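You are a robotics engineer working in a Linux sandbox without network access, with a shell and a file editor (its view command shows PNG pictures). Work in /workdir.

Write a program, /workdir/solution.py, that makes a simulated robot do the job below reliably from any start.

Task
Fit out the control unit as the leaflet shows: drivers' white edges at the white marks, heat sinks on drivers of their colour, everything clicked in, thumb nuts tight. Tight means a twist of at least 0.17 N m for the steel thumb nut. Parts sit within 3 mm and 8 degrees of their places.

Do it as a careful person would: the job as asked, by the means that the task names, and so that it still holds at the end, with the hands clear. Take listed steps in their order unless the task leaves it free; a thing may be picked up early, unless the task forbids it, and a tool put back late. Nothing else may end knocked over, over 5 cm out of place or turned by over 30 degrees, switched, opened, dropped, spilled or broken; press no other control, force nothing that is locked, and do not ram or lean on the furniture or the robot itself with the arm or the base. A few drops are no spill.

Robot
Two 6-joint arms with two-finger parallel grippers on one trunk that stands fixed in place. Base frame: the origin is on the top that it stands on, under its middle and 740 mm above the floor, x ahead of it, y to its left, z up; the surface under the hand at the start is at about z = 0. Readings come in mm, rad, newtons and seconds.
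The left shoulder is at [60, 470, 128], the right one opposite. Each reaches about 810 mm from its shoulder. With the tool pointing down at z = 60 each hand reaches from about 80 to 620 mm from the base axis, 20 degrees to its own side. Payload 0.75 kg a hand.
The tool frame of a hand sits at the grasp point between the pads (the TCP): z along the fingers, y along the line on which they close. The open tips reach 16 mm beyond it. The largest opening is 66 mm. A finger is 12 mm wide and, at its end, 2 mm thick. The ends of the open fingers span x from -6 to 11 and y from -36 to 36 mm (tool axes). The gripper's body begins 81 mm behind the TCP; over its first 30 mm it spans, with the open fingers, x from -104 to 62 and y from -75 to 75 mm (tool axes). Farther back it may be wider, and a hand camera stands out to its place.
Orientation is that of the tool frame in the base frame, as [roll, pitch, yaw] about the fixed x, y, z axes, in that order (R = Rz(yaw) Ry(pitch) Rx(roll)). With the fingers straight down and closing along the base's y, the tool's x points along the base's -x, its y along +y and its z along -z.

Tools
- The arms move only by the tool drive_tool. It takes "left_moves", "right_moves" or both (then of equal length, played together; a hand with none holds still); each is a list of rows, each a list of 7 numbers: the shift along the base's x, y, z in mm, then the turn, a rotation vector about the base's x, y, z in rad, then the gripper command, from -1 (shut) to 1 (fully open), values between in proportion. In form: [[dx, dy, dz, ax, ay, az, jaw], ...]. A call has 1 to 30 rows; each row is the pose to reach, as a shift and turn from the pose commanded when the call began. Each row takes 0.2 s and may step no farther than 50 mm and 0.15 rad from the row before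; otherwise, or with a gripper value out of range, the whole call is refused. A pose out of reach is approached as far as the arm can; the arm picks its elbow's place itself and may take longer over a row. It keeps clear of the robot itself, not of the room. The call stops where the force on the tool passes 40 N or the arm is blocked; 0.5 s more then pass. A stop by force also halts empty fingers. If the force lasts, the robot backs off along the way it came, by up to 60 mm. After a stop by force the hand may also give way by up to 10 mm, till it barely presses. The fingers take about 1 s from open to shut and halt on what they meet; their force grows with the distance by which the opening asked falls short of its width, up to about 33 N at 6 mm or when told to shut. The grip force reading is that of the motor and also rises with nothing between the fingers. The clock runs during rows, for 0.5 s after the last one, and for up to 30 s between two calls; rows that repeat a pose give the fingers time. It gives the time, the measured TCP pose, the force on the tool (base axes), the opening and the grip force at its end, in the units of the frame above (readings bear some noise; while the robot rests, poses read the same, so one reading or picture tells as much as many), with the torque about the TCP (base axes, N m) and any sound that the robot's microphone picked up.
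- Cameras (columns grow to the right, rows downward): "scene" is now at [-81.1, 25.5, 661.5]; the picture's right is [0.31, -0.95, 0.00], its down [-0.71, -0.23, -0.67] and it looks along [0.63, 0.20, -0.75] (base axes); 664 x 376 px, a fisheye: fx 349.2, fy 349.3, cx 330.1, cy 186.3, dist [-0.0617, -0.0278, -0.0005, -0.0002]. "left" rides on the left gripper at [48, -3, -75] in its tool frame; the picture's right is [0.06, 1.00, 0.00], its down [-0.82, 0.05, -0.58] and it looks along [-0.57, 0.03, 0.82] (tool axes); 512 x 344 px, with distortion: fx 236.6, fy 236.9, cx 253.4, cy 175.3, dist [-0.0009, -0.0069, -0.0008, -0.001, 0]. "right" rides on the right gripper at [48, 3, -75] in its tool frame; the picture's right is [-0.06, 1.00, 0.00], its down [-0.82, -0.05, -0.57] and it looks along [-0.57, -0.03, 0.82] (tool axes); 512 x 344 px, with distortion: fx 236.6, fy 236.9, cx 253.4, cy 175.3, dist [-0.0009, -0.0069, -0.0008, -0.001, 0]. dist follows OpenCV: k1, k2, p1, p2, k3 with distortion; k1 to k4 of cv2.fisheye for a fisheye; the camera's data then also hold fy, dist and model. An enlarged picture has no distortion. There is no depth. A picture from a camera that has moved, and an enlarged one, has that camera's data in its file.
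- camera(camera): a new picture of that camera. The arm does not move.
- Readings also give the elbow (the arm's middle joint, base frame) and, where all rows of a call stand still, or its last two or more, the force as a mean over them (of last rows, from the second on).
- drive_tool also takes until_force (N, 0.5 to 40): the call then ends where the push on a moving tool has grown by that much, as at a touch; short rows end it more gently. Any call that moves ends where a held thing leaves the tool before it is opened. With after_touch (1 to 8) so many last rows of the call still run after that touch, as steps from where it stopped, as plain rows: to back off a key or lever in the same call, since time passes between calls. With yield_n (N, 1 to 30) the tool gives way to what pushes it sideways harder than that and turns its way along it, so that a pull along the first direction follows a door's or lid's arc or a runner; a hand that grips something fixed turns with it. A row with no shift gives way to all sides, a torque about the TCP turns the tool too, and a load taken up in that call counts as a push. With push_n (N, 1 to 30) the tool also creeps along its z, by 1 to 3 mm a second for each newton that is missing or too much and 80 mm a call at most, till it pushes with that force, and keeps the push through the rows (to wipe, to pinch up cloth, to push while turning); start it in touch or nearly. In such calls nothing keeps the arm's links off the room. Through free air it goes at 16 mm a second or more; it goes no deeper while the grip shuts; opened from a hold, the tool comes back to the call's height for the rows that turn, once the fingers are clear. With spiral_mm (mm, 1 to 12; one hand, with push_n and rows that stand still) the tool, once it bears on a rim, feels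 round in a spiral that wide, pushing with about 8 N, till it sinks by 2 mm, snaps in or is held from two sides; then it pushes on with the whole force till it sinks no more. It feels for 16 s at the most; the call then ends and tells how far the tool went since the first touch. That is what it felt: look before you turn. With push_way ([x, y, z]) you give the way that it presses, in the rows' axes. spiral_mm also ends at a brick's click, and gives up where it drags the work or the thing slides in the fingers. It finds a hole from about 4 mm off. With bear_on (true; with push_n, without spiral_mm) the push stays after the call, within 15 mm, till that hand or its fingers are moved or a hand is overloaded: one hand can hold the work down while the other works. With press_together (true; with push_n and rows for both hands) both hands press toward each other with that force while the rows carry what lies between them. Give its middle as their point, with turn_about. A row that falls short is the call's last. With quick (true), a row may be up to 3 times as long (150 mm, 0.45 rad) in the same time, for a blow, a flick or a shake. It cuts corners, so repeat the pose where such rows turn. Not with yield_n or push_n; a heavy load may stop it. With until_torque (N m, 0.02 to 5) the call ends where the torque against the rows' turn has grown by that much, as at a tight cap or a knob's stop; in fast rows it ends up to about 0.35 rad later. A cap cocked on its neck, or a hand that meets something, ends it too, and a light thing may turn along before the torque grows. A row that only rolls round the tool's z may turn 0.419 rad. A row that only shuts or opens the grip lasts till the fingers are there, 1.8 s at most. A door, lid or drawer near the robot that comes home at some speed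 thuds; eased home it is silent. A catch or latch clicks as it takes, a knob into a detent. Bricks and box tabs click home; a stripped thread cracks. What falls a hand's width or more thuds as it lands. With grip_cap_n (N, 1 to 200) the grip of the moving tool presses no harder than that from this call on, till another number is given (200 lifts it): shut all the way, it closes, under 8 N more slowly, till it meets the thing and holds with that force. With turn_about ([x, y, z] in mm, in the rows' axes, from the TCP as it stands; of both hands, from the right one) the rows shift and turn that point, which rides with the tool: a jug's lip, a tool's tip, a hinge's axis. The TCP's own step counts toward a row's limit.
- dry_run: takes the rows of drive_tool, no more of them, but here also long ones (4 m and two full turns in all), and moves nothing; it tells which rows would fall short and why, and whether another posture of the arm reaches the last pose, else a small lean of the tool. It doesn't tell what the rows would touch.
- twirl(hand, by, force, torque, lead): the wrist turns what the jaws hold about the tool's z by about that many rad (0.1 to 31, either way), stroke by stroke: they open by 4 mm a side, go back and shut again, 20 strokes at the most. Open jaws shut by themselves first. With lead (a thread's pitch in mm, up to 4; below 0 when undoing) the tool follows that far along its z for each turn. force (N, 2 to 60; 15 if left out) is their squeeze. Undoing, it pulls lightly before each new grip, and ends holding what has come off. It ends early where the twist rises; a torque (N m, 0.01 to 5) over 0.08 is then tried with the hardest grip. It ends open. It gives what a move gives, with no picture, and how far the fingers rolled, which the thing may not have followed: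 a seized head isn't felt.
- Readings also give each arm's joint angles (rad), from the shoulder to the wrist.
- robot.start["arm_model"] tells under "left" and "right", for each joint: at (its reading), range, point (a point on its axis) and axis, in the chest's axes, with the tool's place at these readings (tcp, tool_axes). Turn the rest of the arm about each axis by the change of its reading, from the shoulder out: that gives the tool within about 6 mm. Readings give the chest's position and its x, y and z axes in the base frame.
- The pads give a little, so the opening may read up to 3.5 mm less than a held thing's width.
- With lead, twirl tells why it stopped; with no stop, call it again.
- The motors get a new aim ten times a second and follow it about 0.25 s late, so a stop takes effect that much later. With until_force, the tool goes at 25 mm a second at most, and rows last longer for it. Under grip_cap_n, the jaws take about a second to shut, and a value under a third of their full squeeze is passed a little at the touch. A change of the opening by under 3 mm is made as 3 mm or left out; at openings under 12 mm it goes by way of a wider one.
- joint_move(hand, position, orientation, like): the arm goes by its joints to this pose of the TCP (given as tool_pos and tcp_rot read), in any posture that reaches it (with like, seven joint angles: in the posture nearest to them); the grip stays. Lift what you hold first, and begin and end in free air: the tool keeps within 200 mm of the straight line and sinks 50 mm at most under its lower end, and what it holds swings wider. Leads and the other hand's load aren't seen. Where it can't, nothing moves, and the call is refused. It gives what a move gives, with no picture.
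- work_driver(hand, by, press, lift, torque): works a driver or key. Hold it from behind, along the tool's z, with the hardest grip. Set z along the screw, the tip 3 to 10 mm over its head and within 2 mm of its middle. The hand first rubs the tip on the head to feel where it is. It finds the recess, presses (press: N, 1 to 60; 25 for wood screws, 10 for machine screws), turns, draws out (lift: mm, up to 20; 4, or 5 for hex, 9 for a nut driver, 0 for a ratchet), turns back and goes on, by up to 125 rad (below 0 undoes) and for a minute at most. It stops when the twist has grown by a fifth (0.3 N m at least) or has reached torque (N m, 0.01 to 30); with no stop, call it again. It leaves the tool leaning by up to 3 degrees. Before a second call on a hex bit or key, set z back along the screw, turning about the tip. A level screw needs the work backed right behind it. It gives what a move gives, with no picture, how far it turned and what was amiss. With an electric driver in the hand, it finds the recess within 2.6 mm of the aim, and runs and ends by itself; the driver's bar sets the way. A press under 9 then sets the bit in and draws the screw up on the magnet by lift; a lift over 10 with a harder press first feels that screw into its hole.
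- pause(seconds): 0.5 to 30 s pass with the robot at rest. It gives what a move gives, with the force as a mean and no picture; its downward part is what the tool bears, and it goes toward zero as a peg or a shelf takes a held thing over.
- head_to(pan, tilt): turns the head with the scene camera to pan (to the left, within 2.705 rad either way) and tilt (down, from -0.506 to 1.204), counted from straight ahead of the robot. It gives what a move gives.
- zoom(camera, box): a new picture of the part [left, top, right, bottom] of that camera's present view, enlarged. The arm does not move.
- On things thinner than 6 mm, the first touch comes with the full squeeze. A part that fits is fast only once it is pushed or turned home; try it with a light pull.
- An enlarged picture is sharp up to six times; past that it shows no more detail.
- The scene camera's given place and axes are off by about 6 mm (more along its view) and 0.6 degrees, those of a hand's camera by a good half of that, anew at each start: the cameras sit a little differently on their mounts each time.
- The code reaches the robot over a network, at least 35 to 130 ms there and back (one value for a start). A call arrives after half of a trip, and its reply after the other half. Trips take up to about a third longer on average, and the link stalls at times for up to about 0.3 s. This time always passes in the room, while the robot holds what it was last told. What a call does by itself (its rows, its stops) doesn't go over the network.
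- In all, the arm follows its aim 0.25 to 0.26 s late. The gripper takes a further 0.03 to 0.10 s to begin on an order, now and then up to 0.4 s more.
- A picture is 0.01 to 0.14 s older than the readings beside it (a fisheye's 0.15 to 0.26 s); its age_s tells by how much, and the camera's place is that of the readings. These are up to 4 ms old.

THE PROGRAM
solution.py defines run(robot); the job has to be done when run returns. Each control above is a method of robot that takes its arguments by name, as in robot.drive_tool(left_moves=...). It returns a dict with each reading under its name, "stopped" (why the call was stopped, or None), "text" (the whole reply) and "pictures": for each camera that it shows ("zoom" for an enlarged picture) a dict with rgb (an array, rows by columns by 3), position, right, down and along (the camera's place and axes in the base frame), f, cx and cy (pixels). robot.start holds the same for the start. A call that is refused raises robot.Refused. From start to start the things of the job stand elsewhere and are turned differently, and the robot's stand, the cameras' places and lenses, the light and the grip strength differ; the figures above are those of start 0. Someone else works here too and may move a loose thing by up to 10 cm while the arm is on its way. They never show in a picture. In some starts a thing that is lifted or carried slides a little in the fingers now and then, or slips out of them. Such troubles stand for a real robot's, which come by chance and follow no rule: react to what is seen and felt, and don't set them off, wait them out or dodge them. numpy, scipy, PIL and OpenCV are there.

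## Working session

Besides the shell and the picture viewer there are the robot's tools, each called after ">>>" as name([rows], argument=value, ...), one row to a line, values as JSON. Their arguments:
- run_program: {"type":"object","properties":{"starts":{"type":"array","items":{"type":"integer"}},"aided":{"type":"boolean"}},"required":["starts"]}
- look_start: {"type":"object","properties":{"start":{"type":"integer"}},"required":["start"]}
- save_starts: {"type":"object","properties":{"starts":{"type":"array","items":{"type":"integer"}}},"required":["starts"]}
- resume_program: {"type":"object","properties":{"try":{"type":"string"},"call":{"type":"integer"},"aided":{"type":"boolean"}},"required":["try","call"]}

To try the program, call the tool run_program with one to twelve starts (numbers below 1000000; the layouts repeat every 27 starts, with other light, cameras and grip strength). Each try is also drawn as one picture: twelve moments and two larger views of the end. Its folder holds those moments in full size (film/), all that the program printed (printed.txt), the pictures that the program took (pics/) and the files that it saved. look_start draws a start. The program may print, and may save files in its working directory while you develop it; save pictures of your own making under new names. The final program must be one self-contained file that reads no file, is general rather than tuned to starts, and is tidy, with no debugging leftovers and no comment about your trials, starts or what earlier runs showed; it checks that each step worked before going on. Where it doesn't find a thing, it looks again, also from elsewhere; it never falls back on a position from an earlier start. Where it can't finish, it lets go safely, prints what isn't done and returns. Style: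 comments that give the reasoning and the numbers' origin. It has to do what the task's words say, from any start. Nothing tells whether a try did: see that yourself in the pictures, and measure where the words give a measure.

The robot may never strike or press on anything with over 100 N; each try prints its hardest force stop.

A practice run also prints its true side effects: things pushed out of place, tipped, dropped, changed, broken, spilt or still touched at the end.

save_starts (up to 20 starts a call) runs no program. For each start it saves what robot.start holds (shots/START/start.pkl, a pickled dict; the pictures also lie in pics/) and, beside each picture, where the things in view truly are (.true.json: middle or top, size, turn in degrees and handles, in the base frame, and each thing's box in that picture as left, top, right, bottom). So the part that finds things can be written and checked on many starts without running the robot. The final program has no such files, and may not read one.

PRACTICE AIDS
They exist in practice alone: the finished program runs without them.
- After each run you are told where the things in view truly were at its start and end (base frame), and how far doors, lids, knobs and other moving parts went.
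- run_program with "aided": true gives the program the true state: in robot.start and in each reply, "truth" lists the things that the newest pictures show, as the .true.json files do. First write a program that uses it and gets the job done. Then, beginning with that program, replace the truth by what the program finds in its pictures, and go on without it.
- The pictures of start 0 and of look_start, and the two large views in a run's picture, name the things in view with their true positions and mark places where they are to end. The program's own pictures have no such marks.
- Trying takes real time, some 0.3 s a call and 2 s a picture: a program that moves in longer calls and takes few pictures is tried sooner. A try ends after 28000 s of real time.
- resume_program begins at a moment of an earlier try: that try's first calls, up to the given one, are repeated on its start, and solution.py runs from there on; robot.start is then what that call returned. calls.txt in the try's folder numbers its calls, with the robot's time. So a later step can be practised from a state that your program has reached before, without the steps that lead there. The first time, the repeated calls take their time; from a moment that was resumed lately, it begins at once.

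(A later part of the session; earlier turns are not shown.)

```bash
cd /workdir; cat src/50_* src/55_*
```

```text
# ------------------------------------------------------------------ the arms
# The links are those of robot.start['arm_model']: waist, shoulder, elbow and a wrist whose three axes meet.

SHOULDER = {'left': np.array([60, 470, 128.1]), 'right': np.array([60, -470, 128.1])}
JOINT_SIGNS = {'left': np.array([-1, 1, 1, -1, 1, -1]), 'right': np.ones(6)}
UPPER_ARM, FOREARM, HAND, ELBOW_BEND = 305.94, 300.0, 200.0, 0.1974
# The joints' ranges less a margin; the elbow and the wrist also stay away from their straight positions.
LOWEST = np.array([-2.9, -1.7, 0.34, -2.9, 0.35, -2.9])
HIGHEST = np.array([2.9, 1.17, 2.95, 2.9, 2.1, 2.9])
# A joint sticks until its aim has moved by up to this much (rad), as seen in sweeps back and forth.
STICKING = np.array([0.012, 0.055, 0.028, 0.022, 0.018, 0.014])
# The joints' stiffness in N mm per rad.
SPRINGS = np.array([43, 265, 227, 10.4, 37, 10.4]) * 1e3
REACH = 604.0
DOWN = np.diag([-1.0, 1.0, -1.0])


def forward(side, q):
    upper, fore = rz(q[0]) @ ry(q[1] + ELBOW_BEND), rz(q[0]) @ ry(q[1] + q[2])
    R = fore @ rz(q[3]) @ ry(q[4]) @ rz(q[5])
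    return pose(R, SHOULDER[side] + UPPER_ARM * upper[:, 2] + FOREARM * fore[:, 2] + HAND * R[:, 2])


def inverse(side, T):
    """Joint angles with the elbow up; for a pose that is too far, those of the arm stretched toward it."""
    wrist = T[:3, 3] - HAND * T[:3, 2] - SHOULDER[side]
    bend = np.arccos(np.clip((wrist @ wrist - UPPER_ARM ** 2 - FOREARM ** 2) / (2 * UPPER_ARM * FOREARM), -1, 1))
    waist, elbow = np.arctan2(wrist[1], wrist[0]), bend + ELBOW_BEND
    shoulder = (np.arctan2(np.hypot(*wrist[:2]), wrist[2]) - ELBOW_BEND
                - np.arctan2(FOREARM * np.sin(bend), UPPER_ARM + FOREARM * np.cos(bend)))
    M = (rz(waist) @ ry(shoulder + elbow)).T @ T[:3, :3]
    return np.array([waist, shoulder, elbow, np.arctan2(M[1, 2], M[0, 2]), np.arccos(np.clip(M[2, 2], -1, 1)),
                     np.arctan2(M[2, 1], -M[2, 0])])


def droop(q):
    """How far the motors must aim beyond the joints to bear the arm's weight (fitted to rests in 32 postures)."""
    fore = ry(q[1] + q[2])
    wrist = fore @ rz(q[3])
    pull = np.cross(UP, (wrist @ ry(q[4]))[:, 2])
    shoulder = 2.8 - 20 * np.sin(q[1] + ELBOW_BEND) - 17.6 * np.sin(q[1] + q[2]) - 3 * pull[1]
    return np.array([0, shoulder, -4.7, -8.4 * pull @ fore[:, 2], -4 * pull @ wrist[:, 1], 0]) / 1000


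def friction(q):
    """How far each joint trails its aim for its friction, which at the shoulder grows with the load."""
    return np.array([2.3, 8.3 - 460 * droop(q)[1], 7.7, 2.5, 4.0, 2.4]) / 1000


def slack(q):
    """How far the tightest joint is from the end of its usable range."""
    return float(np.minimum(q - LOWEST, HIGHEST - q).min())


def picture_pose(picture):
    U, _, V = np.linalg.svd(np.array([picture['right'], picture['down'], picture['along']]).T)
    return pose(U @ V, picture['position'])


class Trouble(Exception):
    """A step did not come out as it should."""


class Stopped(Trouble):
    """The robot ended a move early."""


class Lost(Trouble):
    """A thing is not where it was thought to be."""


class Link:
    """The robot's controls and its newest readings."""

    def __init__(self, robot):
        self.robot, self.angles, self.sounds = robot, {}, []
        self.take(robot.start)

    def take(self, reply):
        # The place of the TCP is given with more digits than the joints' angles that it comes from.
        self.last = reply
        self.sounds += [reply['heard']] if reply.get('heard') else []
        for side in SHOULDER:
            q = np.array(reply[f'{side}_joint angles'])[[0, 1, 3, 4, 5, 6]] * JOINT_SIGNS[side]
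            self.angles[side] = q
            self.refine(side, pose(forward(side, q)[:3, :3], reply[f'{side}_tool_pos']))
        return reply

    def refine(self, side, T):
        change = wrap(inverse(side, T) - self.angles[side])
        if np.abs(change).max() < 0.03:
            self.angles[side] = self.angles[side] + change

    def snapped(self, since):
        return any('snap' in sound or 'click' in sound for sound in self.sounds[since:])

    def do(self, control, **arguments):
        return self.take(getattr(self.robot, control)(**arguments))

    def zoom(self, camera, box):
        return self.robot.zoom(camera=camera, box=[round(float(b), 1) for b in box])['pictures']['zoom']


class Arm:
    """One arm. Poses are the true ones of its fingers: the readings, corrected by the calibration."""

    def __init__(self, link, side, lens):
        self.link, self.side, self.lens = link, side, lens
        self.base, self.offsets, self.flange = EYE, np.zeros(6), EYE
        self.sights = []                        # joint angles, the unit's pose in the tool frame, and its true pose
        self.mount = self.eye = inv(forward(side, self.q)) @ picture_pose(lens)     # the camera as told, and as it is
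        self.tint = View(lens, EYE).tint
        self.aim, self.jaw = self.q, 1.0
        self.lead = np.zeros(6)                 # the way that each joint has turned last
        self.held = self.grasp = None           # the part between the fingers
        self.taken = self.grip = None           # its pose in the tool frame: when it was taken, and when last seen

    def reading(self, name):
        return self.link.last[f'{self.side}_{name}']

    @property
    def q(self):
        return self.link.angles[self.side]

    @property
    def opening(self):
        return self.reading('gripper_width')

    @property
    def T(self):
        return self.place(self.q)

    def place(self, q):
        return self.base @ forward(self.side, q + self.offsets) @ self.flange

    def solve(self, T):
        q = inverse(self.side, inv(self.base) @ T @ inv(self.flange)) - self.offsets
        return np.r_[q[:5], wrap(q[5])]

    def within_reach(self, T):
        """The pose T, drawn level toward the shoulder by as much as it lies out of reach."""
        wrist = carry(inv(self.base) @ T @ inv(self.flange), (0, 0, -HAND)) - SHOULDER[self.side]
        excess = norm(wrist[:2]) - np.sqrt(max(REACH ** 2 - wrist[2] ** 2, 0))
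        return shift(*(-max(excess, 0) * unit(wrist[:2]))) @ T

    def calibrate(self):
        """Fits the place of its base, its joints' offsets and its flange to the sights."""
        spreads = np.array([8, 8, 3, 0.01, 0.01, 0.02] + [0.05] * 6 + [1, 1, 1.5, 0.003, 0.003, 0.003])
        foot, weights, x = shift(*SHOULDER[self.side][:2]), np.ones(len(self.sights)), np.zeros(18)

        def misses(x):
            base, self.offsets, flange = (x * spreads).reshape(3, 6)
            self.base, self.flange = foot @ step(base) @ inv(foot), step(flange)
            return np.array([gap(true, self.place(q) @ seen) for q, seen, true in self.sights]) / [0.3, 0.3, 0.3, 0.002, 0.002, 0.0012]

        for _ in range(3):
            x = least_squares(lambda x: np.r_[x, (misses(x) * weights[:, None]).ravel()], x, method='lm', ftol=1e-4, diff_step=None).x
            weights = 1 / np.sqrt(1 + (misses(x) ** 2).mean(1) / 2)
        log('  calibrate', np.sqrt((misses(x) ** 2).mean(0)), (x * spreads / np.r_[1, 1, 1, [DEG] * 9, 1, 1, 1, [DEG] * 3]))

    def hold(self, part, grasp, grip):
        """Notes a part between the fingers, which centre it and line it up with their pads."""
        closing, grip = grip[:3, grasp.axis], grip.copy()
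        if part.kind != 'nut':
            grip[:3, :3] = rotation(np.cross(closing, [0, np.sign(closing[1]), 0])) @ grip[:3, :3]
        grip[1, 3] -= carry(grip, part.shape.middle)[1]
        self.held, self.grasp, self.taken, self.grip, part.T = part, grasp, grip, grip, None

    def bodies(self):
        """What of the hand hides things from its camera."""
        return [(fingers(round(self.opening * 2) / 2), self.T)] + ([(self.held.shape, self.T @ self.grip)] if self.held else [])

    def look(self, points, margin=0.0):
        """An enlarged picture that shows these points with so many mm round them."""
        lens, X = self.lens, carry(inv(self.T @ self.eye), np.atleast_2d(points))
        depth = np.maximum(X[:, 2:], 30)
        at, pad = lens['f'] * X[:, :2] / depth + [lens['cx'], lens['cy']], lens['f'] * margin / depth
        size = np.array(lens['rgb'].shape[1::-1], float)
        low, high = np.clip((at - pad).min(0), 0, size), np.clip((at + pad).max(0), 0, size)
        # The shapes are true to about 0.2 mm: more than 6 pixels a mm would only show their faults.
        half = size / 2 * np.clip(max(((high - low) / size).max(), lens['f'] / depth.min() / 6), 1 / 6, 1)
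        middle = np.clip((low + high) / 2, half, size - half)
        picture = self.link.zoom(self.side, [*(middle - half), *(middle + half)])
        self.link.refine(self.side, picture_pose(picture) @ inv(self.mount))
        return View(picture, self.T @ self.eye, self.tint)

    def rows(self, aims):
        A, *rest = (forward(self.side, q + droop(q)) for q in (self.aim, *aims))
        rows, turn = [], np.zeros(3)
        for B in rest:
            # Past half a turn the rotation vector goes on growing rather than flipping over.
            w = rotvec(B[:3, :3] @ A[:3, :3].T)
            turn = min(w, w - 2 * np.pi * unit(w), key=lambda v: norm(v - turn))
            rows.append([*map(float, B[:3, 3] - A[:3, 3]), *map(float, turn), self.jaw])
        return {f'{self.side}_moves': rows}

    def allowed(self, T, spare):
        """The robot keeps the hand well away from the arm's own base, and only it knows just how far."""
        inward = SHOULDER[self.side][:2] - carry(T, TIP)[:2]
        if norm(inward) > 215:
            return True
        way = np.linspace(self.aim, self.solve(shift(*-60 * unit(inward), 130) @ T), 9)[1:]
        way = [*way, self.solve(shift(*spare * unit(inward)) @ T)]
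        short = self.link.robot.dry_run(**self.rows(way)).get(f'{self.side} hand would fall short', '')
        return str(len(way)) not in short.split('(')[0]

    def follow(self, aims, **options):
        """Moves the aim through these joint angles, a row each, or more where a step is too long."""
        path = []
        for start, end in zip([self.aim, *aims], aims):
            n = 1
            while True:
                poses = [forward(self.side, start + (end - start) * k / n) for k in range(n + 1)]
                steps = np.array([gap(A, B) for A, B in zip(poses, poses[1:])])
                if np.linalg.norm(steps[:, :3], axis=1).max() < 44 and np.linalg.norm(steps[:, 3:], axis=1).max() < 0.135:
                    break
                n += 1 + n // 4
            path += [start + (end - start) * k / n for k in range(1, n + 1)]
            self.lead = np.clip(self.lead + (end - start) / friction(end), -1, 1)
        # 20 rows turn by less than half a turn, so that their rotation vectors stay unambiguous.
        for first in range(0, len(path), 20):
            reply = self.link.do('drive_tool', **self.rows(path[first:first + 20]), **options)
            self.aim = path[first:first + 20][-1]
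            if reply['stopped'] or 'now the measured one' in reply['text']:
                self.aim, self.lead = self.q, np.zeros(6)
            self.check(reply)
        return reply

    def check(self, reply):
        # The thinnest part, a fuse, keeps the fingers more than 3 mm apart.
        if self.held and self.jaw == -1 and (self.opening < 1.5 or 'left the tool' in (reply['stopped'] or '')):
            part, self.held = self.held, None
            part.hints = [carry(self.T @ self.grip, part.shape.middle)]
            raise Trouble(f'the {part.name} has slipped out of the {self.side} hand')
        if reply['stopped']:
            raise Stopped(reply['stopped'])

    def rested(self):
        """Rows count from the robot's own aim, which stops and falling short shift unseen. At rest in free air
        the joints tell where it is."""
        log('      rested', (self.aim - self.q - self.lead * friction(self.q)) * 1000)
        self.aim = self.q + self.lead * friction(self.q)

    def relax(self):
        """Ends any push or pull, and stays where it is."""
        self.follow([self.q] * 2)
        self.lead = np.zeros(6)

    def open_to(self, width, **options):
        self.jaw = float(np.clip(width / 33 - 1, -1, 1))
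        return self.follow([self.aim] * 2, **options)

    def come_in(self, target, way, back=25.0):
        """Arrives at the target along the direction way, from so many mm back, with every joint last moved as it
        moves on that way. Then the joints' friction holds the hand off its aim by the same amount each time,
        and the hand goes straight on when the aim does."""
        goal = self.solve(target)
        start, before = (goal + wrap(self.solve(self.within_reach(shift(*-way * d) @ target)) - goal) for d in (back, 6))
        turning = np.where(goal - before < -1e-3, -1, 1)
        aim = goal + turning * friction(goal)
        wound = aim - turning * np.maximum(turning * (goal - start), 1.3 * STICKING)
        self.follow([aim + start - goal, wound, wound, *(wound + (aim - wound) * k for k in (0.4, 0.7, 0.9, 1, 1, 1))])
        self.rested()

    def settle(self, target, way):
        """Comes in until the wrist can do the rest."""
        for _ in range(3):
            self.come_in(target, way)
            miss = carry(self.T, TIP) - carry(target, TIP)
            log('    settle', miss, rotvec(self.T @ inv(target)) / DEG)
            if norm(np.cross(miss, way)) < 2.0 and norm(miss) < 4.0 and norm(gap(self.T, target)[3:]) < 1.0 * DEG:
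                break

    def off_line(self, target, way, point):
        """How far a point of the tool lies to the side of its place at the target, and the turn about way that is missing."""
        miss = carry(target, point) - carry(self.T, point)
        return miss - way * (miss @ way), rotvec(target @ inv(self.T)) @ way

    def steer(self, target, way, point, advance=0.0):
        """Goes on along way, and swings that point of the tool onto the target's line about the wrist,
        whose joints stick least: a millimetre leans the hand by just a quarter of a degree."""
        miss, turn = self.off_line(target, way, point)
        wrist = carry(self.T, (0, 0, -HAND))
        lever = carry(self.T, point) - wrist
        miss = miss - turn * np.cross(way, lever)
        swing = pose(rotation(turn * way + np.cross(way, miss) / (lever @ way)))
        self.glide([shift(*wrist + way * d) @ swing @ shift(*-wrist) @ self.T for d in np.linspace(0, advance, int(advance / 4) + 2)[1:]])

    def leaning(self, force, point):
        """By how much the aim must go beyond the joints for that point of the hand to press with that force (N)."""
        local = carry(inv(self.T), point)
        slopes = np.array([carry(self.place(self.q + 1e-4 * axis), local) - point for axis in np.eye(6)]) / 1e-4
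        return slopes @ force / SPRINGS

    def glide(self, poses, **options):
        """Goes on from where the hand is through these poses. A joint that turns back is first given its slack."""
        q, lead, half, aims = self.q, self.lead, friction(self.q), []
        sag = self.aim - q - lead * half
        for T in poses:
            new = q + wrap(self.solve(self.within_reach(T)) - q)
            turned = np.where(np.abs(new - q) > 0.0012, np.sign(new - q), lead)
            if (turned * lead < 0).any():
                aims.append(q + sag + turned * half)
            q, lead = new, turned
            aims.append(q + sag + lead * half)
        reply = self.follow([*aims, aims[-1]], **options)
        self.lead = lead
        return reply

# ------------------------------------------------------------------ the table, as the scene camera shows it

AREA = np.array([[-60, -640], [700, 640]])      # corners of the stretch of table that is searched
PLAN_SCALE = 1.5                                # pixels per mm, about what the enlarged pictures resolve


def scene_box(lens, points):
    """The box of the fisheye's picture that holds these points."""
    K = np.array([[lens['f'], 0, lens['cx']], [0, lens['fy'], lens['cy']], [0, 0, 1]])
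    X = carry(inv(picture_pose(lens)), points)[None]
    at = cv2.fisheye.projectPoints(X, np.zeros(3), np.zeros(3), K, np.array(lens['dist'], float))[0][0]
    size = lens['rgb'].shape[1::-1]
    return [*np.clip(at.min(0), 0, size), *np.clip(at.max(0), 0, size)]


def stitched(lens, tiles):
    """Joins enlarged pictures into one view from the same place that looks straight down: a plan of the table."""
    origin, tint = np.array(lens['position'], float), View(lens, EYE).tint
    height, width = ((AREA[1] - AREA[0]) * PLAN_SCALE).astype(int)
    T = pose([[0, -1, 0], [-1, 0, 0], [0, 0, -1]], origin)
    f, (cy, cx) = origin[2] * PLAN_SCALE, (AREA[1] - origin[:2]) * PLAN_SCALE
    total, weights = np.zeros((height, width, 3), np.float32), np.full((height, width), 1e-3, np.float32)
    for tile in tiles:
        H = (np.array([[tile['f'], 0, tile['cx']], [0, tile['f'], tile['cy']], [0, 0, 1]]) @ picture_pose(tile)[:3, :3].T
             @ T[:3, :3] @ np.linalg.inv([[f, 0, cx], [0, f, cy], [0, 0, 1]]))
        weight = np.outer(*(np.hanning(n) for n in tile['rgb'].shape[:2])).astype(np.float32) ** 2 * 1e6
        rgb = (tile['rgb'] / View(tile, EYE, tint).gain * np.exp(tint)).astype(np.float32)
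        weight, rgb = (cv2.warpPerspective(image, H, (width, height), flags=cv2.INTER_LINEAR | cv2.WARP_INVERSE_MAP)
                       for image in (weight, rgb))
        total += rgb * weight[..., None]
        weights += weight
    return View({'rgb': total / weights[..., None], 'f': f, 'cx': cx, 'cy': cy}, T, tint)


def shared_out(things, fits):
    """Pairs things with fits from their rows, no two from the same column, for the greatest merit in all."""
    rows, columns = linear_sum_assignment(np.array([[merit(found) for found in row] for row in fits]), maximize=True)
    return [(things[row], fits[row][column]) for row, column in zip(rows, columns)]


class Survey:
    """Finds things in a plan of the table by what its colours leave unexplained."""

    CELL = 2.0

    def __init__(self, plan):
        self.plan, size = plan, 1 / (self.CELL * PLAN_SCALE)
        self.like = likeness(cv2.resize(plan.rgb, None, fx=size, fy=size, interpolation=cv2.INTER_AREA), plan.gain)
        self.rays = plan.rays((np.indices(self.like.shape[:2]).reshape(2, -1).T[:, ::-1] + 0.5) / size - 0.5)
        # Only what lies on the mat counts, not the floor beside the table.
        mat = cv2.erode((self.like[..., 0, 0] > 0.6).astype(np.uint8), np.ones((7, 7)))
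        beside = cv2.fillConvexPoly(np.ones(mat.shape, np.float32), cv2.convexHull(cv2.findNonZero(mat)), 0)
        self.ground, self.known = np.maximum(self.like[..., 0, :].max(2), beside), []
        # What reaches past the far end of the plan is the leaflet, a carton or the like.
        _, number = cv2.connectedComponents(cv2.morphologyEx((self.ground < 0.5).astype(np.uint8), cv2.MORPH_OPEN, np.ones((9, 9))))
        self.clutter = grown(np.isin(number, number[:6][number[:6] > 0]) & (self.places()[..., 0] > 600), 3)

    def places(self, height=0.0):
        """Where each cell's ray comes down to that height."""
        origin = self.plan.origin
        return (origin + self.rays * (height - origin[2]) / self.rays[:, 2:]).reshape(*self.ground.shape, 3)

    def explain(self, shape, T, wholly=False, doubt=5.0):
        """From now on the colours of this body, or all that it covers, no longer count."""
        _, paint, _, body = (a.reshape(*self.ground.shape, -1)[..., 0] for a in cast([(shape, T)], self.plan.origin, self.rays))
        for p in np.unique(paint[body == 0]):
            covered = grown((paint == p) & (body == 0), doubt / self.CELL)
            self.ground = np.maximum(self.ground, covered * (1 if wholly else self.like[..., p, :].max(2)))
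        self.known.append((shape, T))

    def excess(self, paint):
        return np.maximum(self.like[..., PAINT_NO[paint], :].max(2) - self.ground, 0) * ~self.clutter

    def peaks(self, paint, width, height, count):
        """The places, at that height, where a square so wide holds most of the paint."""
        cells = 2 * round(width / self.CELL / 2) + 1
        amount, places = cv2.GaussianBlur(cv2.blur(self.excess(paint), (cells, cells)), (0, 0), cells / 5), []
        while len(places) < count and amount.max() > 0.03:
            at = np.unravel_index(amount.argmax(), amount.shape)
            places.append(self.places(height)[at])
            cv2.circle(amount, (int(at[1]), int(at[0])), int(1.2 * cells), 0, -1)
        return places

    def pale(self):
        return self.like[..., PAINT_NO['white'], 0] - self.ground > 0.25

    def leaflet(self):
        """Its foot is the longest straight line with white behind it and none before it."""
        points, feet = self.places()[self.pale()], []
        for yaw in np.arange(-60, 60, 0.5) * DEG:
            counts = np.histogram(points @ rz(yaw)[:, 0], 500, (0, 1000))[0]
            rise = np.convolve(counts, [1, 1, 1, 0, -1, -1, -1], 'same')
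            feet.append((rise.max(), yaw, 2.0 * rise.argmax()))
        rise, yaw, distance = max(feet)
        if rise * self.CELL ** 2 / 6 < 220:
            raise Trouble('the leaflet is not in view')
        across, along, _ = (points @ rz(yaw)).T
        along = along[(across > distance) & (across < distance + 8)]
        middles = np.arange(-600, 600, 2)
        inside = np.array([(np.abs(along - middle) < 215).sum() for middle in middles])
        return pose(rz(yaw)) @ shift(distance, np.median(middles[inside == inside.max()]))

    def unit(self):
        """Also corrects the camera's height, which the unit's apparent size tells."""
        found = self.best(UNIT, self.peaks('pcb', 100, PCB_TOP, 2), 1, 30, 10)
        if found:
            found = fit(self.plan, UNIT, found.T, stiffness([10, 10, 10, 0.5, 0.5, 3]), 3)
        if not found or found.score < 0.3:
            raise Trouble('the unit is not in view')
        self.plan.T = shift(z=-found.T[2, 3]) @ self.plan.T
        return flat(*found.T[:2, 3], yaw_of(found.T))

    def best(self, shape, places, turns, spread, rise=3.0):
        """The best fit of something large that stands on the table near one of these places."""
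        fits = [locate(self.plan, shape, [flat(*place[:2], yaw) for yaw in np.arange(0, 360 / turns, 6) * DEG], spread,
                       [6, 6, rise, 0.5, 0.5, 5], self.known) for place in places]
        return max(fits, key=merit, default=None)

    def racks(self):
        """Each rack with its pose."""
        _, _, sizes, middles = cv2.connectedComponentsWithStats(grown(self.pale(), 2).astype(np.uint8))
        large = [k for k in np.argsort(-sizes[:, cv2.CC_STAT_AREA])[1:5] if sizes[k, cv2.CC_STAT_AREA] * self.CELL ** 2 > 3000]
        places = [self.places()[int(middles[k, 1]), int(middles[k, 0])] for k in large]
        shapes = (FUSE_RACK, DRIVER_RACK)
        fits = [[self.best(shape, [place], 1, 40) for place in places] for shape in shapes]
        return [(shape, found.T) for shape, found in shared_out(shapes, fits) if found.share > 0.3]

    def parts(self, parts, unit_pose):
        """Gives each of these parts the best of the spots of its colour, no two parts the same spot."""
        origin = self.plan.origin
        for colour in dict.fromkeys(part.colour for part in parts):
            rivals, spots = [part for part in parts if part.colour == colour], []
            for place in self.peaks(colour, max(part.shape.radius for part in rivals) * 1.1, 8, len(rivals) + 5):
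                # What shows against the unit's top has fallen onto it.
                higher = spot_under(place + (origin - place) * PCB_TOP / (origin[2] - 8), unit_pose)
                spots.append(higher if higher[2] else place * [1, 1, 0])
            fits = [[locate(self.plan, part.shape, part.usual_poses(spot), 12, [4, 4, 3, 8, 8, 10], self.known, tries=3)
                     for spot in spots] for part in rivals]
            for part in rivals:
                part.hints = part.hints[:1] + spots[:len(rivals) + 2]
            yield from shared_out(rivals, fits)
```

```bash
cd /workdir; cat src/60_* src/65_*
```

```text
# ------------------------------------------------------------------ where everything is, and moving through it

def nearest(points, bodies, beyond=60.0):
    """Least distance of the points from the (shape, pose) pairs, or beyond if that is less."""
    for shape, T in bodies:
        local = (points - T[:3, 3]) @ T[:3, :3]
        local = local[((local > shape.low - beyond) & (local < shape.high + beyond)).all(1)]
        if len(local):
            beyond = min(beyond, shape.distance(local).min())
    return beyond


class Room:
    """The arms, the unit, the parts and what stands about."""

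    def __init__(self, robot):
        self.link = Link(robot)
        self.arms = [Arm(self.link, side, robot.start['pictures'][side]) for side in SHOULDER]
        self.parts = parts_in_order()
        self.unit = self.leaflet = None
        self.racks = {}                 # shape: pose
        self.fixed = [(ARM_BASE, shift(*place[:2])) for place in SHOULDER.values()] + [(HEAD_POST, EYE)]

    def other(self, arm):
        return self.arms[arm is self.arms[0]]

    def holder(self, part):
        return next((arm for arm in self.arms if arm.held is part), None)

    def fitted(self):
        return [(part.shape, self.unit @ part.seat) for part in self.parts if part.fitted]

    def bodies(self, but=None):
        """All that stands on the table."""
        loose = [(part.shape, part.T) for part in self.parts if part.T is not None and not part.fitted and part is not but]
        return [(UNIT, self.unit), (LEAFLET, self.leaflet), *self.racks.items(), *self.fitted(), *loose, *self.fixed]

    def clearance(self, arm, q, opening, bodies, load=None):
        """How near the fingers with their load come to the bodies, and how near the rest of the arm comes to
        them or to the table."""
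        T = arm.place(q)
        on_fingers, on_hand = (carry(T, points) for points in hand_points(round(opening)))
        if load is not None:
            on_fingers = np.vstack([on_fingers, carry(T, load)])
        elbow = SHOULDER[arm.side] + UPPER_ARM * (rz(q[0]) @ ry(q[1] + ELBOW_BEND))[:, 2]
        forearm = np.linspace(elbow, carry(T, (0, 0, -HAND)), 12)
        # A stud could pass between the hand's points, so the unit's corners are tried against the hand too.
        studs = carry(self.unit, [(side * POST_X, BACK_ROW, STUD_TOP) for side in SIDES])
        return nearest(on_fingers, bodies, 30), min(nearest(on_hand, bodies), on_hand[:, 2].min(), nearest(studs, [(HAND_BODY, T)]),
                                                    nearest(forearm, [(LEAFLET, self.leaflet)], 100) - 40)

    def home(self, arm, waist):
        """Joint angles with the hand drawn in and high up, where it can turn freely."""
        q = arm.solve(pose(DOWN, SHOULDER[arm.side] * [1, 1, 0] + [230, 0, 260]))
        return np.r_[waist, q[1:5], 0.0]

    def travel(self, arm, goal):
        """Takes the hand to the goal, as high as it has to go over what lies between; by way of home if need be."""
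        other = self.other(arm)
        bodies = self.bodies() + [(HAND_BODY, other.T), *other.bodies()]
        load = None if arm.held is None else carry(arm.grip, arm.held.shape.edge_at[::12])
        opening, start = max(arm.opening, 33 * (arm.jaw + 1)), arm.q

        def raised(q, rise):
            return q + wrap(arm.solve(arm.within_reach(shift(z=rise) @ arm.place(q))) - q) if rise else q

        def room_at(q):
            points = carry(arm.place(q), TIP[None] if load is None else np.vstack([TIP, load]))
            return min(*self.clearance(arm, q, opening, bodies, load), points[:, 2].min() - 5)

        def over(stations):
            """The way through the stations, raised where it is tight, and the least room along it."""
            line = [start]
            for a, b in zip(stations, stations[1:]):
                steps = max(np.abs(b - a).max() / 0.12, norm(arm.place(a)[:3, 3] - arm.place(b)[:3, 3]) / 25)
                line += list(np.linspace(a, b, int(steps) + 2)[1:])
            rises = [next((rise for rise in range(0, 160, 15) if room_at(raised(q, rise)) > 18), 0) for q in line]
            # The hand trails its aim by more than a row, so it goes up two rows early and comes down two late.
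            rises = [max(rises[max(k - 2, 0):k + 3]) for k in range(len(line))]
            middle = [raised(q, rise) for q, rise in zip(line, rises)]
            up = [raised(start, rise) for rise in range(15, rises[0], 15)]
            down = [raised(goal, rise) for rise in range(0, rises[-1], 15)][::-1]
            return [*up, *middle[:1] * 2, *middle[1:], *middle[-1:], *down], min(map(room_at, middle + up[1:] + down[:-2]))

        here, there = (np.r_[self.home(arm, q[0])[:5], q[5]] for q in (start, goal))
        enough, tried = min(15, room_at(start) - 2, room_at(goal) - 2), []
        for stations in ([start, goal], [start, there, goal], [start, here, goal], [start, here, there, goal]):
            tried.append(over(stations))
            if tried[-1][1] > max(enough, 5):
                break
        way, room = max(tried, key=lambda entry: entry[1])
        log('  travel', arm.side, len(tried), len(way), room)
        if room < min(enough, 3):
            raise Trouble(f'the {arm.side} hand has no free way')
        arm.follow(way)

    def park(self, arm):
        """Out of the way of the other arm."""
        if abs(arm.q[0]) > 0.1 or norm(arm.q[1:5] - self.home(arm, 0)[1:5]) > 0.2:
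            self.travel(arm, np.r_[self.home(arm, 0)[:5], arm.q[5]])

    # -------------------------------------------------------------- the scene camera

    def plan_view(self):
        """A plan of the table, taken with both arms swung out of the picture."""
        for arm in self.arms:
            if self.unit is not None:
                self.park(arm)
            arm.follow([self.home(arm, 0.9 * np.sign(SHOULDER[arm.side][1]))])
        self.link.do('head_to', pan=0.0, tilt=1.0)
        lens = self.link.robot.camera(camera='scene')['pictures']['scene']
        corners = [[(x, y, 0) for x in xs for y in (y0, y0 + 360)] for xs in ((-40, 310), (280, 680)) for y0 in (-660, -340, -20, 300)]
        plan = stitched(lens, [self.link.zoom('scene', scene_box(lens, points)) for points in corners])
        for arm in self.arms:
            arm.follow([self.home(arm, 0)])
        return plan

    def survey(self):
        """Finds the unit, what stands about and every part that is still loose."""
        survey = Survey(self.plan_view())
        for shape, T in self.fixed:
            survey.explain(shape, T, wholly=True, doubt=12)
        self.unit = survey.unit()
        for shape, T in [(UNIT, self.unit), *self.fitted()]:
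            survey.explain(shape, T)
        self.leaflet = survey.leaflet()
        survey.explain(LEAFLET, self.leaflet, wholly=True, doubt=8)
        self.racks = dict(survey.racks())
        for shape, T in self.racks.items():
            survey.explain(shape, T)
        loose = [part for part in self.parts if not part.fitted and not self.holder(part)]
        for part in loose:
            part.T = None
            if part.kind == 'bridge':
                found = survey.best(part.shape, survey.peaks(part.colour, 100, BRIDGE_TOP, 2), 2, 60)
                if found and found.share > 0.3:
                    survey.explain(part.shape, found.T)
                    part.T = found.T
        for part, found in survey.parts([part for part in loose if part.kind != 'bridge'], self.unit):
            if found.share > 0.1 and found.score > 0.2:
                part.T = found.T

    # -------------------------------------------------------------- calibration

    def calibrate_eye(self, arm):
        """Finds how the camera really sits on the hand from the fingers that it sees."""
        tool = inv(arm.mount)
        prior = adjoint(tool).T @ stiffness([2.5, 2.5, 4, 0.2, 0.2, 0.2]) @ adjoint(tool)
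        for width in (66, 20):
            arm.open_to(width)
            view = arm.look(carry(arm.T, [TIP + [0, side * width / 2, -10] for side in SIDES]), 16)
            view.T = EYE
            found = max((fit(view, fingers(round(arm.opening, 1)), shift(z=depth) @ tool, prior, reach, expected=tool)
                         for depth, reach in ((0, 1), (0, 5), (-5, 4), (5, 4))), key=lambda f: f.score)
            log('eye', arm.side, found.score, gap(inv(arm.mount), found.T))
            if found.score > 0.35:
                tool, prior = found.T, prior + found.info
                arm.eye = inv(tool)

    def viewpoints(self, arm, point, distance, count):
        """Postures that show a point well from about that distance and differ as much as they can."""
        random, bodies, postures = np.random.default_rng(0), self.bodies(), []
        for _ in range(600):
            # The fingers leave free the part of the picture that lies less than 25 degrees off their direction.
            R = rotation([*random.uniform(-0.75, 0.75, 2), 0]) @ DOWN @ rz(random.uniform(-np.pi, np.pi))
            camera = point - random.uniform(0.89, 1.11) * distance * R @ ry(-16 * DEG)[:, 2]
            q = arm.solve(pose(R, camera - R @ arm.eye[:3, 3]))
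            if slack(q) > 0.15 and camera[2] > point[2] + 0.73 * distance and np.greater(self.clearance(arm, q, 66, bodies), (29, 50)).all():
                if cast(bodies, camera, unit(point - camera)[None])[0][0] > norm(point - camera) - 35:
                    postures.append(q)
        if not postures:
            return []
        chosen = [min(postures, key=lambda q: abs(q[3]) + abs(q[4] - 1.3) + abs(q[5]))]
        while len(chosen) < min(count, len(postures)):
            chosen.append(max(postures, key=lambda q: min(norm((q - c) * [1, 2, 2, 2, 2, 0.6]) for c in chosen)))
        return sorted(chosen, key=lambda q: q[5])

    def calibrate_arm(self, arm):
        """The joints read up to 5 degrees wrong. Views of the unit from several postures tell by how much."""
        arm.open_to(66)
        middle = shift(z=PCB_TOP)
        for q in self.viewpoints(arm, carry(self.unit, middle[:3, 3]), 243, 7):
            self.travel(arm, q)
            arm.follow([q] * 3)
            view = arm.look(carry(self.unit, middle[:3, 3]), 125)
            found = locate(view, UNIT, [self.unit @ pose(rz(a * DEG)) for a in (-8, -4, 0, 4, 8)], 50, [30, 30, 20, 5, 5, 8],
                           blind=arm.bodies(), level=False, tries=3)
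            found = fit(view, UNIT, found.T, stiffness([30, 30, 30, 5, 5, 5]), 3, arm.bodies(), arm.bodies(), most=1200)
            log('unit view', arm.side, found.score, found.count, gap(self.unit, found.T))
            if found.score > 0.45:
                arm.sights.append((arm.q, inv(arm.T) @ found.T @ middle, self.unit @ middle))
                arm.calibrate()
        if len(arm.sights) < 4:
            raise Trouble(f'the {arm.side} hand has too few good views of the unit')
        self.park(arm)

    def set_up(self):
        for arm in self.arms:
            # Drawing in first keeps the hand clear of whatever stands in front of it.
            arm.follow([np.r_[arm.q[0], self.home(arm, 0)[1:5], arm.q[5]], self.home(arm, 0)])
            self.calibrate_eye(arm)
        self.survey()
        for arm in self.arms[::-1]:
            self.calibrate_arm(arm)

# ------------------------------------------------------------------ ways to hold the parts

# T is the tool's pose in the part's frame; axis is the part's axis along which the fingers close.
Grasp = collections.namedtuple('Grasp', 'number T axis width upright cost')
# A way to work on a part that has the pose T, with the fingers opened so far.
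Option = collections.namedtuple('Option', 'cost arm grasp T opening')

# For each kind: closing axis, the box whose two faces the pads may take, and a cost. The fuses, the relay and
# the blocks leave their upper ends free when held by their narrow sides: that is where the other hand takes them.
# Grasps that cost CARRY_ONLY or more are not for fitting, those of ASIDE_ONLY only for laying a part elsewhere.
CARRY_ONLY, ASIDE_ONLY = 20, 40
PINCHES = {
    'driver': [(0, (18, 25, 0, 5.4), 0), (1, (18, 25, 0, 5.6), 4), (2, (18, 25, -5.8, CHIP_TOP), ASIDE_ONLY)],
    'sink': [(1, (14, 14, 0, 13), 0), (0, (14, 14, 0, 13), 1), (2, (14, 14, 0, 13), CARRY_ONLY)],
    'fuse': [(0, (4.4, 18, 0, 12.4), 0), (1, (4.6, 18.2, 0, 9), CARRY_ONLY), (2, (4.6, 18, -6.6, 12.4), ASIDE_ONLY)],
    'relay': [(0, (14, 28, 0, 24), 0), (1, (14, 28, 0, 18), CARRY_ONLY), (2, (14, 28, -5.8, 24), ASIDE_ONLY)],
    'block': [(0, (12, 22, 0, 15), 0), (1, (12, 22, 0, 11), CARRY_ONLY), (2, (12, 22, -7.8, 15), ASIDE_ONLY)],
    'bridge': [(1, (40, 50, 0, BRIDGE_TOP), 0)],
    'nut': [(axis, (23.4, 23.4, 4.2, NUT_TOP), 0) for axis in (0, 1)] + [(2, (23.4, 23.4, 0, NUT_TOP), CARRY_ONLY)],
    'fan': [(axis, (40, 40, 0, 15), 0) for axis in (0, 1)] + [(2, (40, 40, 0, 15), CARRY_ONLY)],
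}
HANDS_APART = 20.0
DEEPEST, SPARE = 9.5, 0.8       # how far the tips go down a face at most, and how far they stay from its end


@functools.cache
def grasps_of(kind):
    """The hand may tilt about the line between its pads. If it comes askew, the pads turn the part as they shut."""
    grasps = []
    for axis, (width, depth, low, high), cost in PINCHES[kind]:
        size, middle = np.array([width, depth, high - low]), np.array([0, 0, (low + high) / 2])
        for k, sign, flip, tilt, skew in itertools.product(np.delete(range(3), axis), SIDES, SIDES, np.arange(-48, 49, 8) * DEG, (0, -0.35, 0.35)):
            straight = sign * np.eye(3)[k]
            closing = rotation(skew * straight)[:, axis]
            z = rotation(tilt * closing) @ straight
            R = np.column_stack([np.cross(flip * closing, z), flip * closing, z])
            # Of a tilted tip, the lower corner counts; the pad's middle stays on the middle of the face.
            deep = min(DEEPEST, size[k] - SPARE - 5 * abs(np.sin(tilt)))
            tip = middle + straight * (0.7 * deep - size[k] / 2) + z * 0.3 * deep / np.cos(tilt)
            # A nut must lie on the axis that the wrist rolls about.
            T = pose(R, tip - R @ (TIP * [kind != 'nut', 1, 1]))
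            awkward = abs(tilt) / DEG * (0.4 if kind == 'nut' else 0.12) + max(abs(tilt) / DEG - 32, 0) * 0.3
            grasps.append(Grasp(len(grasps), T, axis, size[axis] + 20 * abs(skew), straight[2] < 0,
                                (ASIDE_ONLY + 10 if skew else cost) + awkward))
    return grasps


def pokes_of(part):
    """Like grasps, but with the shut fingertips on the middle of its top, and across a heat sink's fins."""
    top = np.array([0, CHIP_Y * (part.kind == 'driver'), part.shape.high[2]])
    return [grasp._replace(T=pose(grasp.T[:3, :3], top - grasp.T[:3, :3] @ TIP), width=0.0)
            for grasp in grasps_of(part.kind) if grasp.upright and grasp.axis == 0 and grasp.cost < CARRY_ONLY]


def pulled_back(T, distance):
    return T @ shift(z=-distance)


@functools.cache
def hands_apart(kind, first, second):
    """The room between two hands that hold a part by these of its grasps; 0 if their fingers would touch."""
    a, b = grasps_of(kind)[first], grasps_of(kind)[second]
    if nearest(carry(b.T, hand_points(round(b.width + 6))[0]), [(fingers(round(a.width)), a.T)], 5) < 0:
        return 0.0
    return min(nearest(carry(p.T, np.vstack(hand_points(round(p.width + 10)))), [(HAND_BODY, q.T)]) for p, q in ((a, b), (b, a)))


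class Planner(Room):
    def options(self, arm, part, twins, grasps, rise):
        """The ways in which the arm can work on the part at one of its twin poses and rise straight up from there, best first."""
        bodies = [(shape, at) for shape, at in self.bodies(but=part) if norm(carry(at, shape.middle) - twins[0][:3, 3]) < shape.radius + 400]
        found = []
        for twin, grasp in itertools.product(twins, grasps):
            tool = twin @ grasp.T
            lean = np.arccos(np.clip(-tool[2, 2], -1, 1))
            if lean > 60 * DEG:
                continue
            q, above = arm.solve(tool), arm.solve(shift(z=rise) @ tool)
            free = min(slack(q), slack(above))
            if free < 0 or abs(q[5] - above[5]) > 1:
                continue
            for play, cost in ((5.0, 0), (2.5, 3)):
                opening = max(grasp.width + 2 * play, 13)
                fingers_room, hand_room = self.clearance(arm, q, opening, bodies)
                fingers_room = min(fingers_room, carry(tool, hand_points(round(opening))[0])[:, 2].min() + 0.3)
                if fingers_room > 0.4 and hand_room > 5 and arm.allowed(tool, 3):
                    cost += 6 * (not arm.allowed(tool, 11)) + 4 * part.failures[arm.side, grasp.number]
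                    cost += grasp.cost + lean / DEG * 0.05 + 25 * max(0.25 - free, 0) + 0.3 * max(25 - hand_room, 0) + 0.1 * abs(q[5])
                    found.append(Option(cost, arm, grasp, twin, opening))
                    break
        return sorted(found, key=lambda option: option.cost)

    def fittings(self, arm, part, grasps=None):
        grasps = grasps or [grasp for grasp in grasps_of(part.kind) if grasp.upright and grasp.cost < CARRY_ONLY]
        return self.options(arm, part, part.twins(self.unit @ part.seat), grasps, part.lift + 8)

    def takings(self, part, T, limit=ASIDE_ONLY):
        twins, grasps = part.twins(T)[:3] if part.kind == 'nut' else [T], [grasp for grasp in grasps_of(part.kind) if grasp.cost < limit]
        return sorted((option for arm in self.arms for option in self.options(arm, part, twins, grasps, 8)), key=lambda option: option.cost)

    def meeting(self, part, giver, given, taker, taken):
        """A pose in the air at which one hand can take the part from the other, given the two grasps."""
        a, b = given.T[:3, 2], taken.T[:3, 2]
        apart = unit(a - b)
        down = unit(a + b) if norm(a + b) > 0.1 else given.T[:3, 0]
        own, across = np.column_stack([apart, down, np.cross(apart, down)]), unit(SHOULDER[taker.side] - SHOULDER[giver.side])
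        found, bodies = [], self.bodies(but=part)
        for x, y, z, yaw, swing in itertools.product((170, 230, 290), (-90, 0, 90), (90, 150, 210), (-0.5, 0, 0.5), np.arange(-1.2, 1.3, 0.4)):
            R = rz(yaw) @ ry(swing) @ np.column_stack([across, -UP, np.cross(across, -UP)]) @ own.T
            T = pose(R, (x, y, z))
            postures = giver.solve(T @ given.T), taker.solve(T @ taken.T), taker.solve(pulled_back(T @ taken.T, 60))
            free = min(map(slack, postures))
            if free > 0.08:
                found.append((z / 60 + abs(swing) + abs(yaw) + 15 * max(0.35 - free, 0), T, postures))
        for cost, T, postures in sorted(found, key=lambda entry: entry[0])[:60]:
            if all(min(self.clearance(arm, q, 40, bodies)) > 25 for arm, q in zip((giver, taker, taker), postures)):
                return T
        return None

    def route(self, part, takings, fittings):
        """The best way from one of the takings to the seat: (taking, meeting or None, fitting), or None if there is none."""
        pairs = sorted(itertools.product(takings, fittings), key=lambda pair: pair[0].cost + pair[1].cost)
        for taking, fitting in pairs:
            if taking.arm is fitting.arm and taking.grasp is fitting.grasp:
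                return taking, None, fitting
        # What stands upright is better laid down within the other arm's reach than passed on in the air.
        crossed = [(taking, fitting, hands_apart(part.kind, taking.grasp.number, fitting.grasp.number)) for taking, fitting in pairs
                   if taking.arm is not fitting.arm and taking.grasp.axis != fitting.grasp.axis and not taking.grasp.upright]
        crossed.sort(key=lambda entry: entry[0].cost + entry[1].cost + 0.3 * max(HANDS_APART + 15 - entry[2], 0))
        for taking, fitting, _ in [entry for entry in crossed if entry[2] > HANDS_APART][:8]:
            meeting = self.meeting(part, taking.arm, taking.grasp, fitting.arm, fitting.grasp)
            if meeting is not None:
                return taking, meeting, fitting
        return None

    def free_poses(self, part, T):
        """Poses on free spots between the arms: on the side that is lowest at T, then on those it usually lies on."""
        bodies, found = self.bodies(but=part), []
        upper = np.abs(T[2, :3]).argmax()
        sides = [(upper, np.sign(T[2, upper]))] + ([(0, 1), (0, -1)] if part.lying else [(2, 1)])
        for axis, sign in dict.fromkeys(sides):
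            level, rests = Rotation.align_vectors([UP], [sign * T[:3, axis]])[0].as_matrix() @ T[:3, :3], []
            for yaw in np.arange(12) * np.pi / 6:
                spots = []
                for x, y in itertools.product(range(120, 440, 25), range(-200, 201, 25)):
                    rest = part.resting(rz(yaw) @ level, (x, y, 0))
                    room = nearest(carry(rest, part.shape.edge_at[::25]), bodies, 45)
                    if room > 12:
                        spots.append((np.hypot(x - 180, 2.5 * y) / 10 - room + norm(gap(T, rest)[3:]), rest))
                spots.sort(key=lambda entry: entry[0])
                rests += spots[:24:8]
            found.append([rest for _, rest in sorted(rests, key=lambda entry: entry[0])])
        return [rest for rests in found for rest in rests]

    def detour(self, part, takings, fittings):
        """A way to take the part and to lay it down where a route begins, or failing that anywhere: (taking, laying) or None."""
        anywhere = None
        for rest in self.free_poses(part, takings[0].T) if takings else ():
            ways = [(taking, laying) for taking in takings[:40]
                    for laying in self.options(taking.arm, part, [rest @ inv(takings[0].T) @ taking.T], [taking.grasp], 8)]
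            if ways:
                way = min(ways, key=lambda way: way[0].cost + way[1].cost)
                anywhere = anywhere or way
                if self.route(part, self.takings(part, rest), fittings):
                    return way
        return anywhere
```

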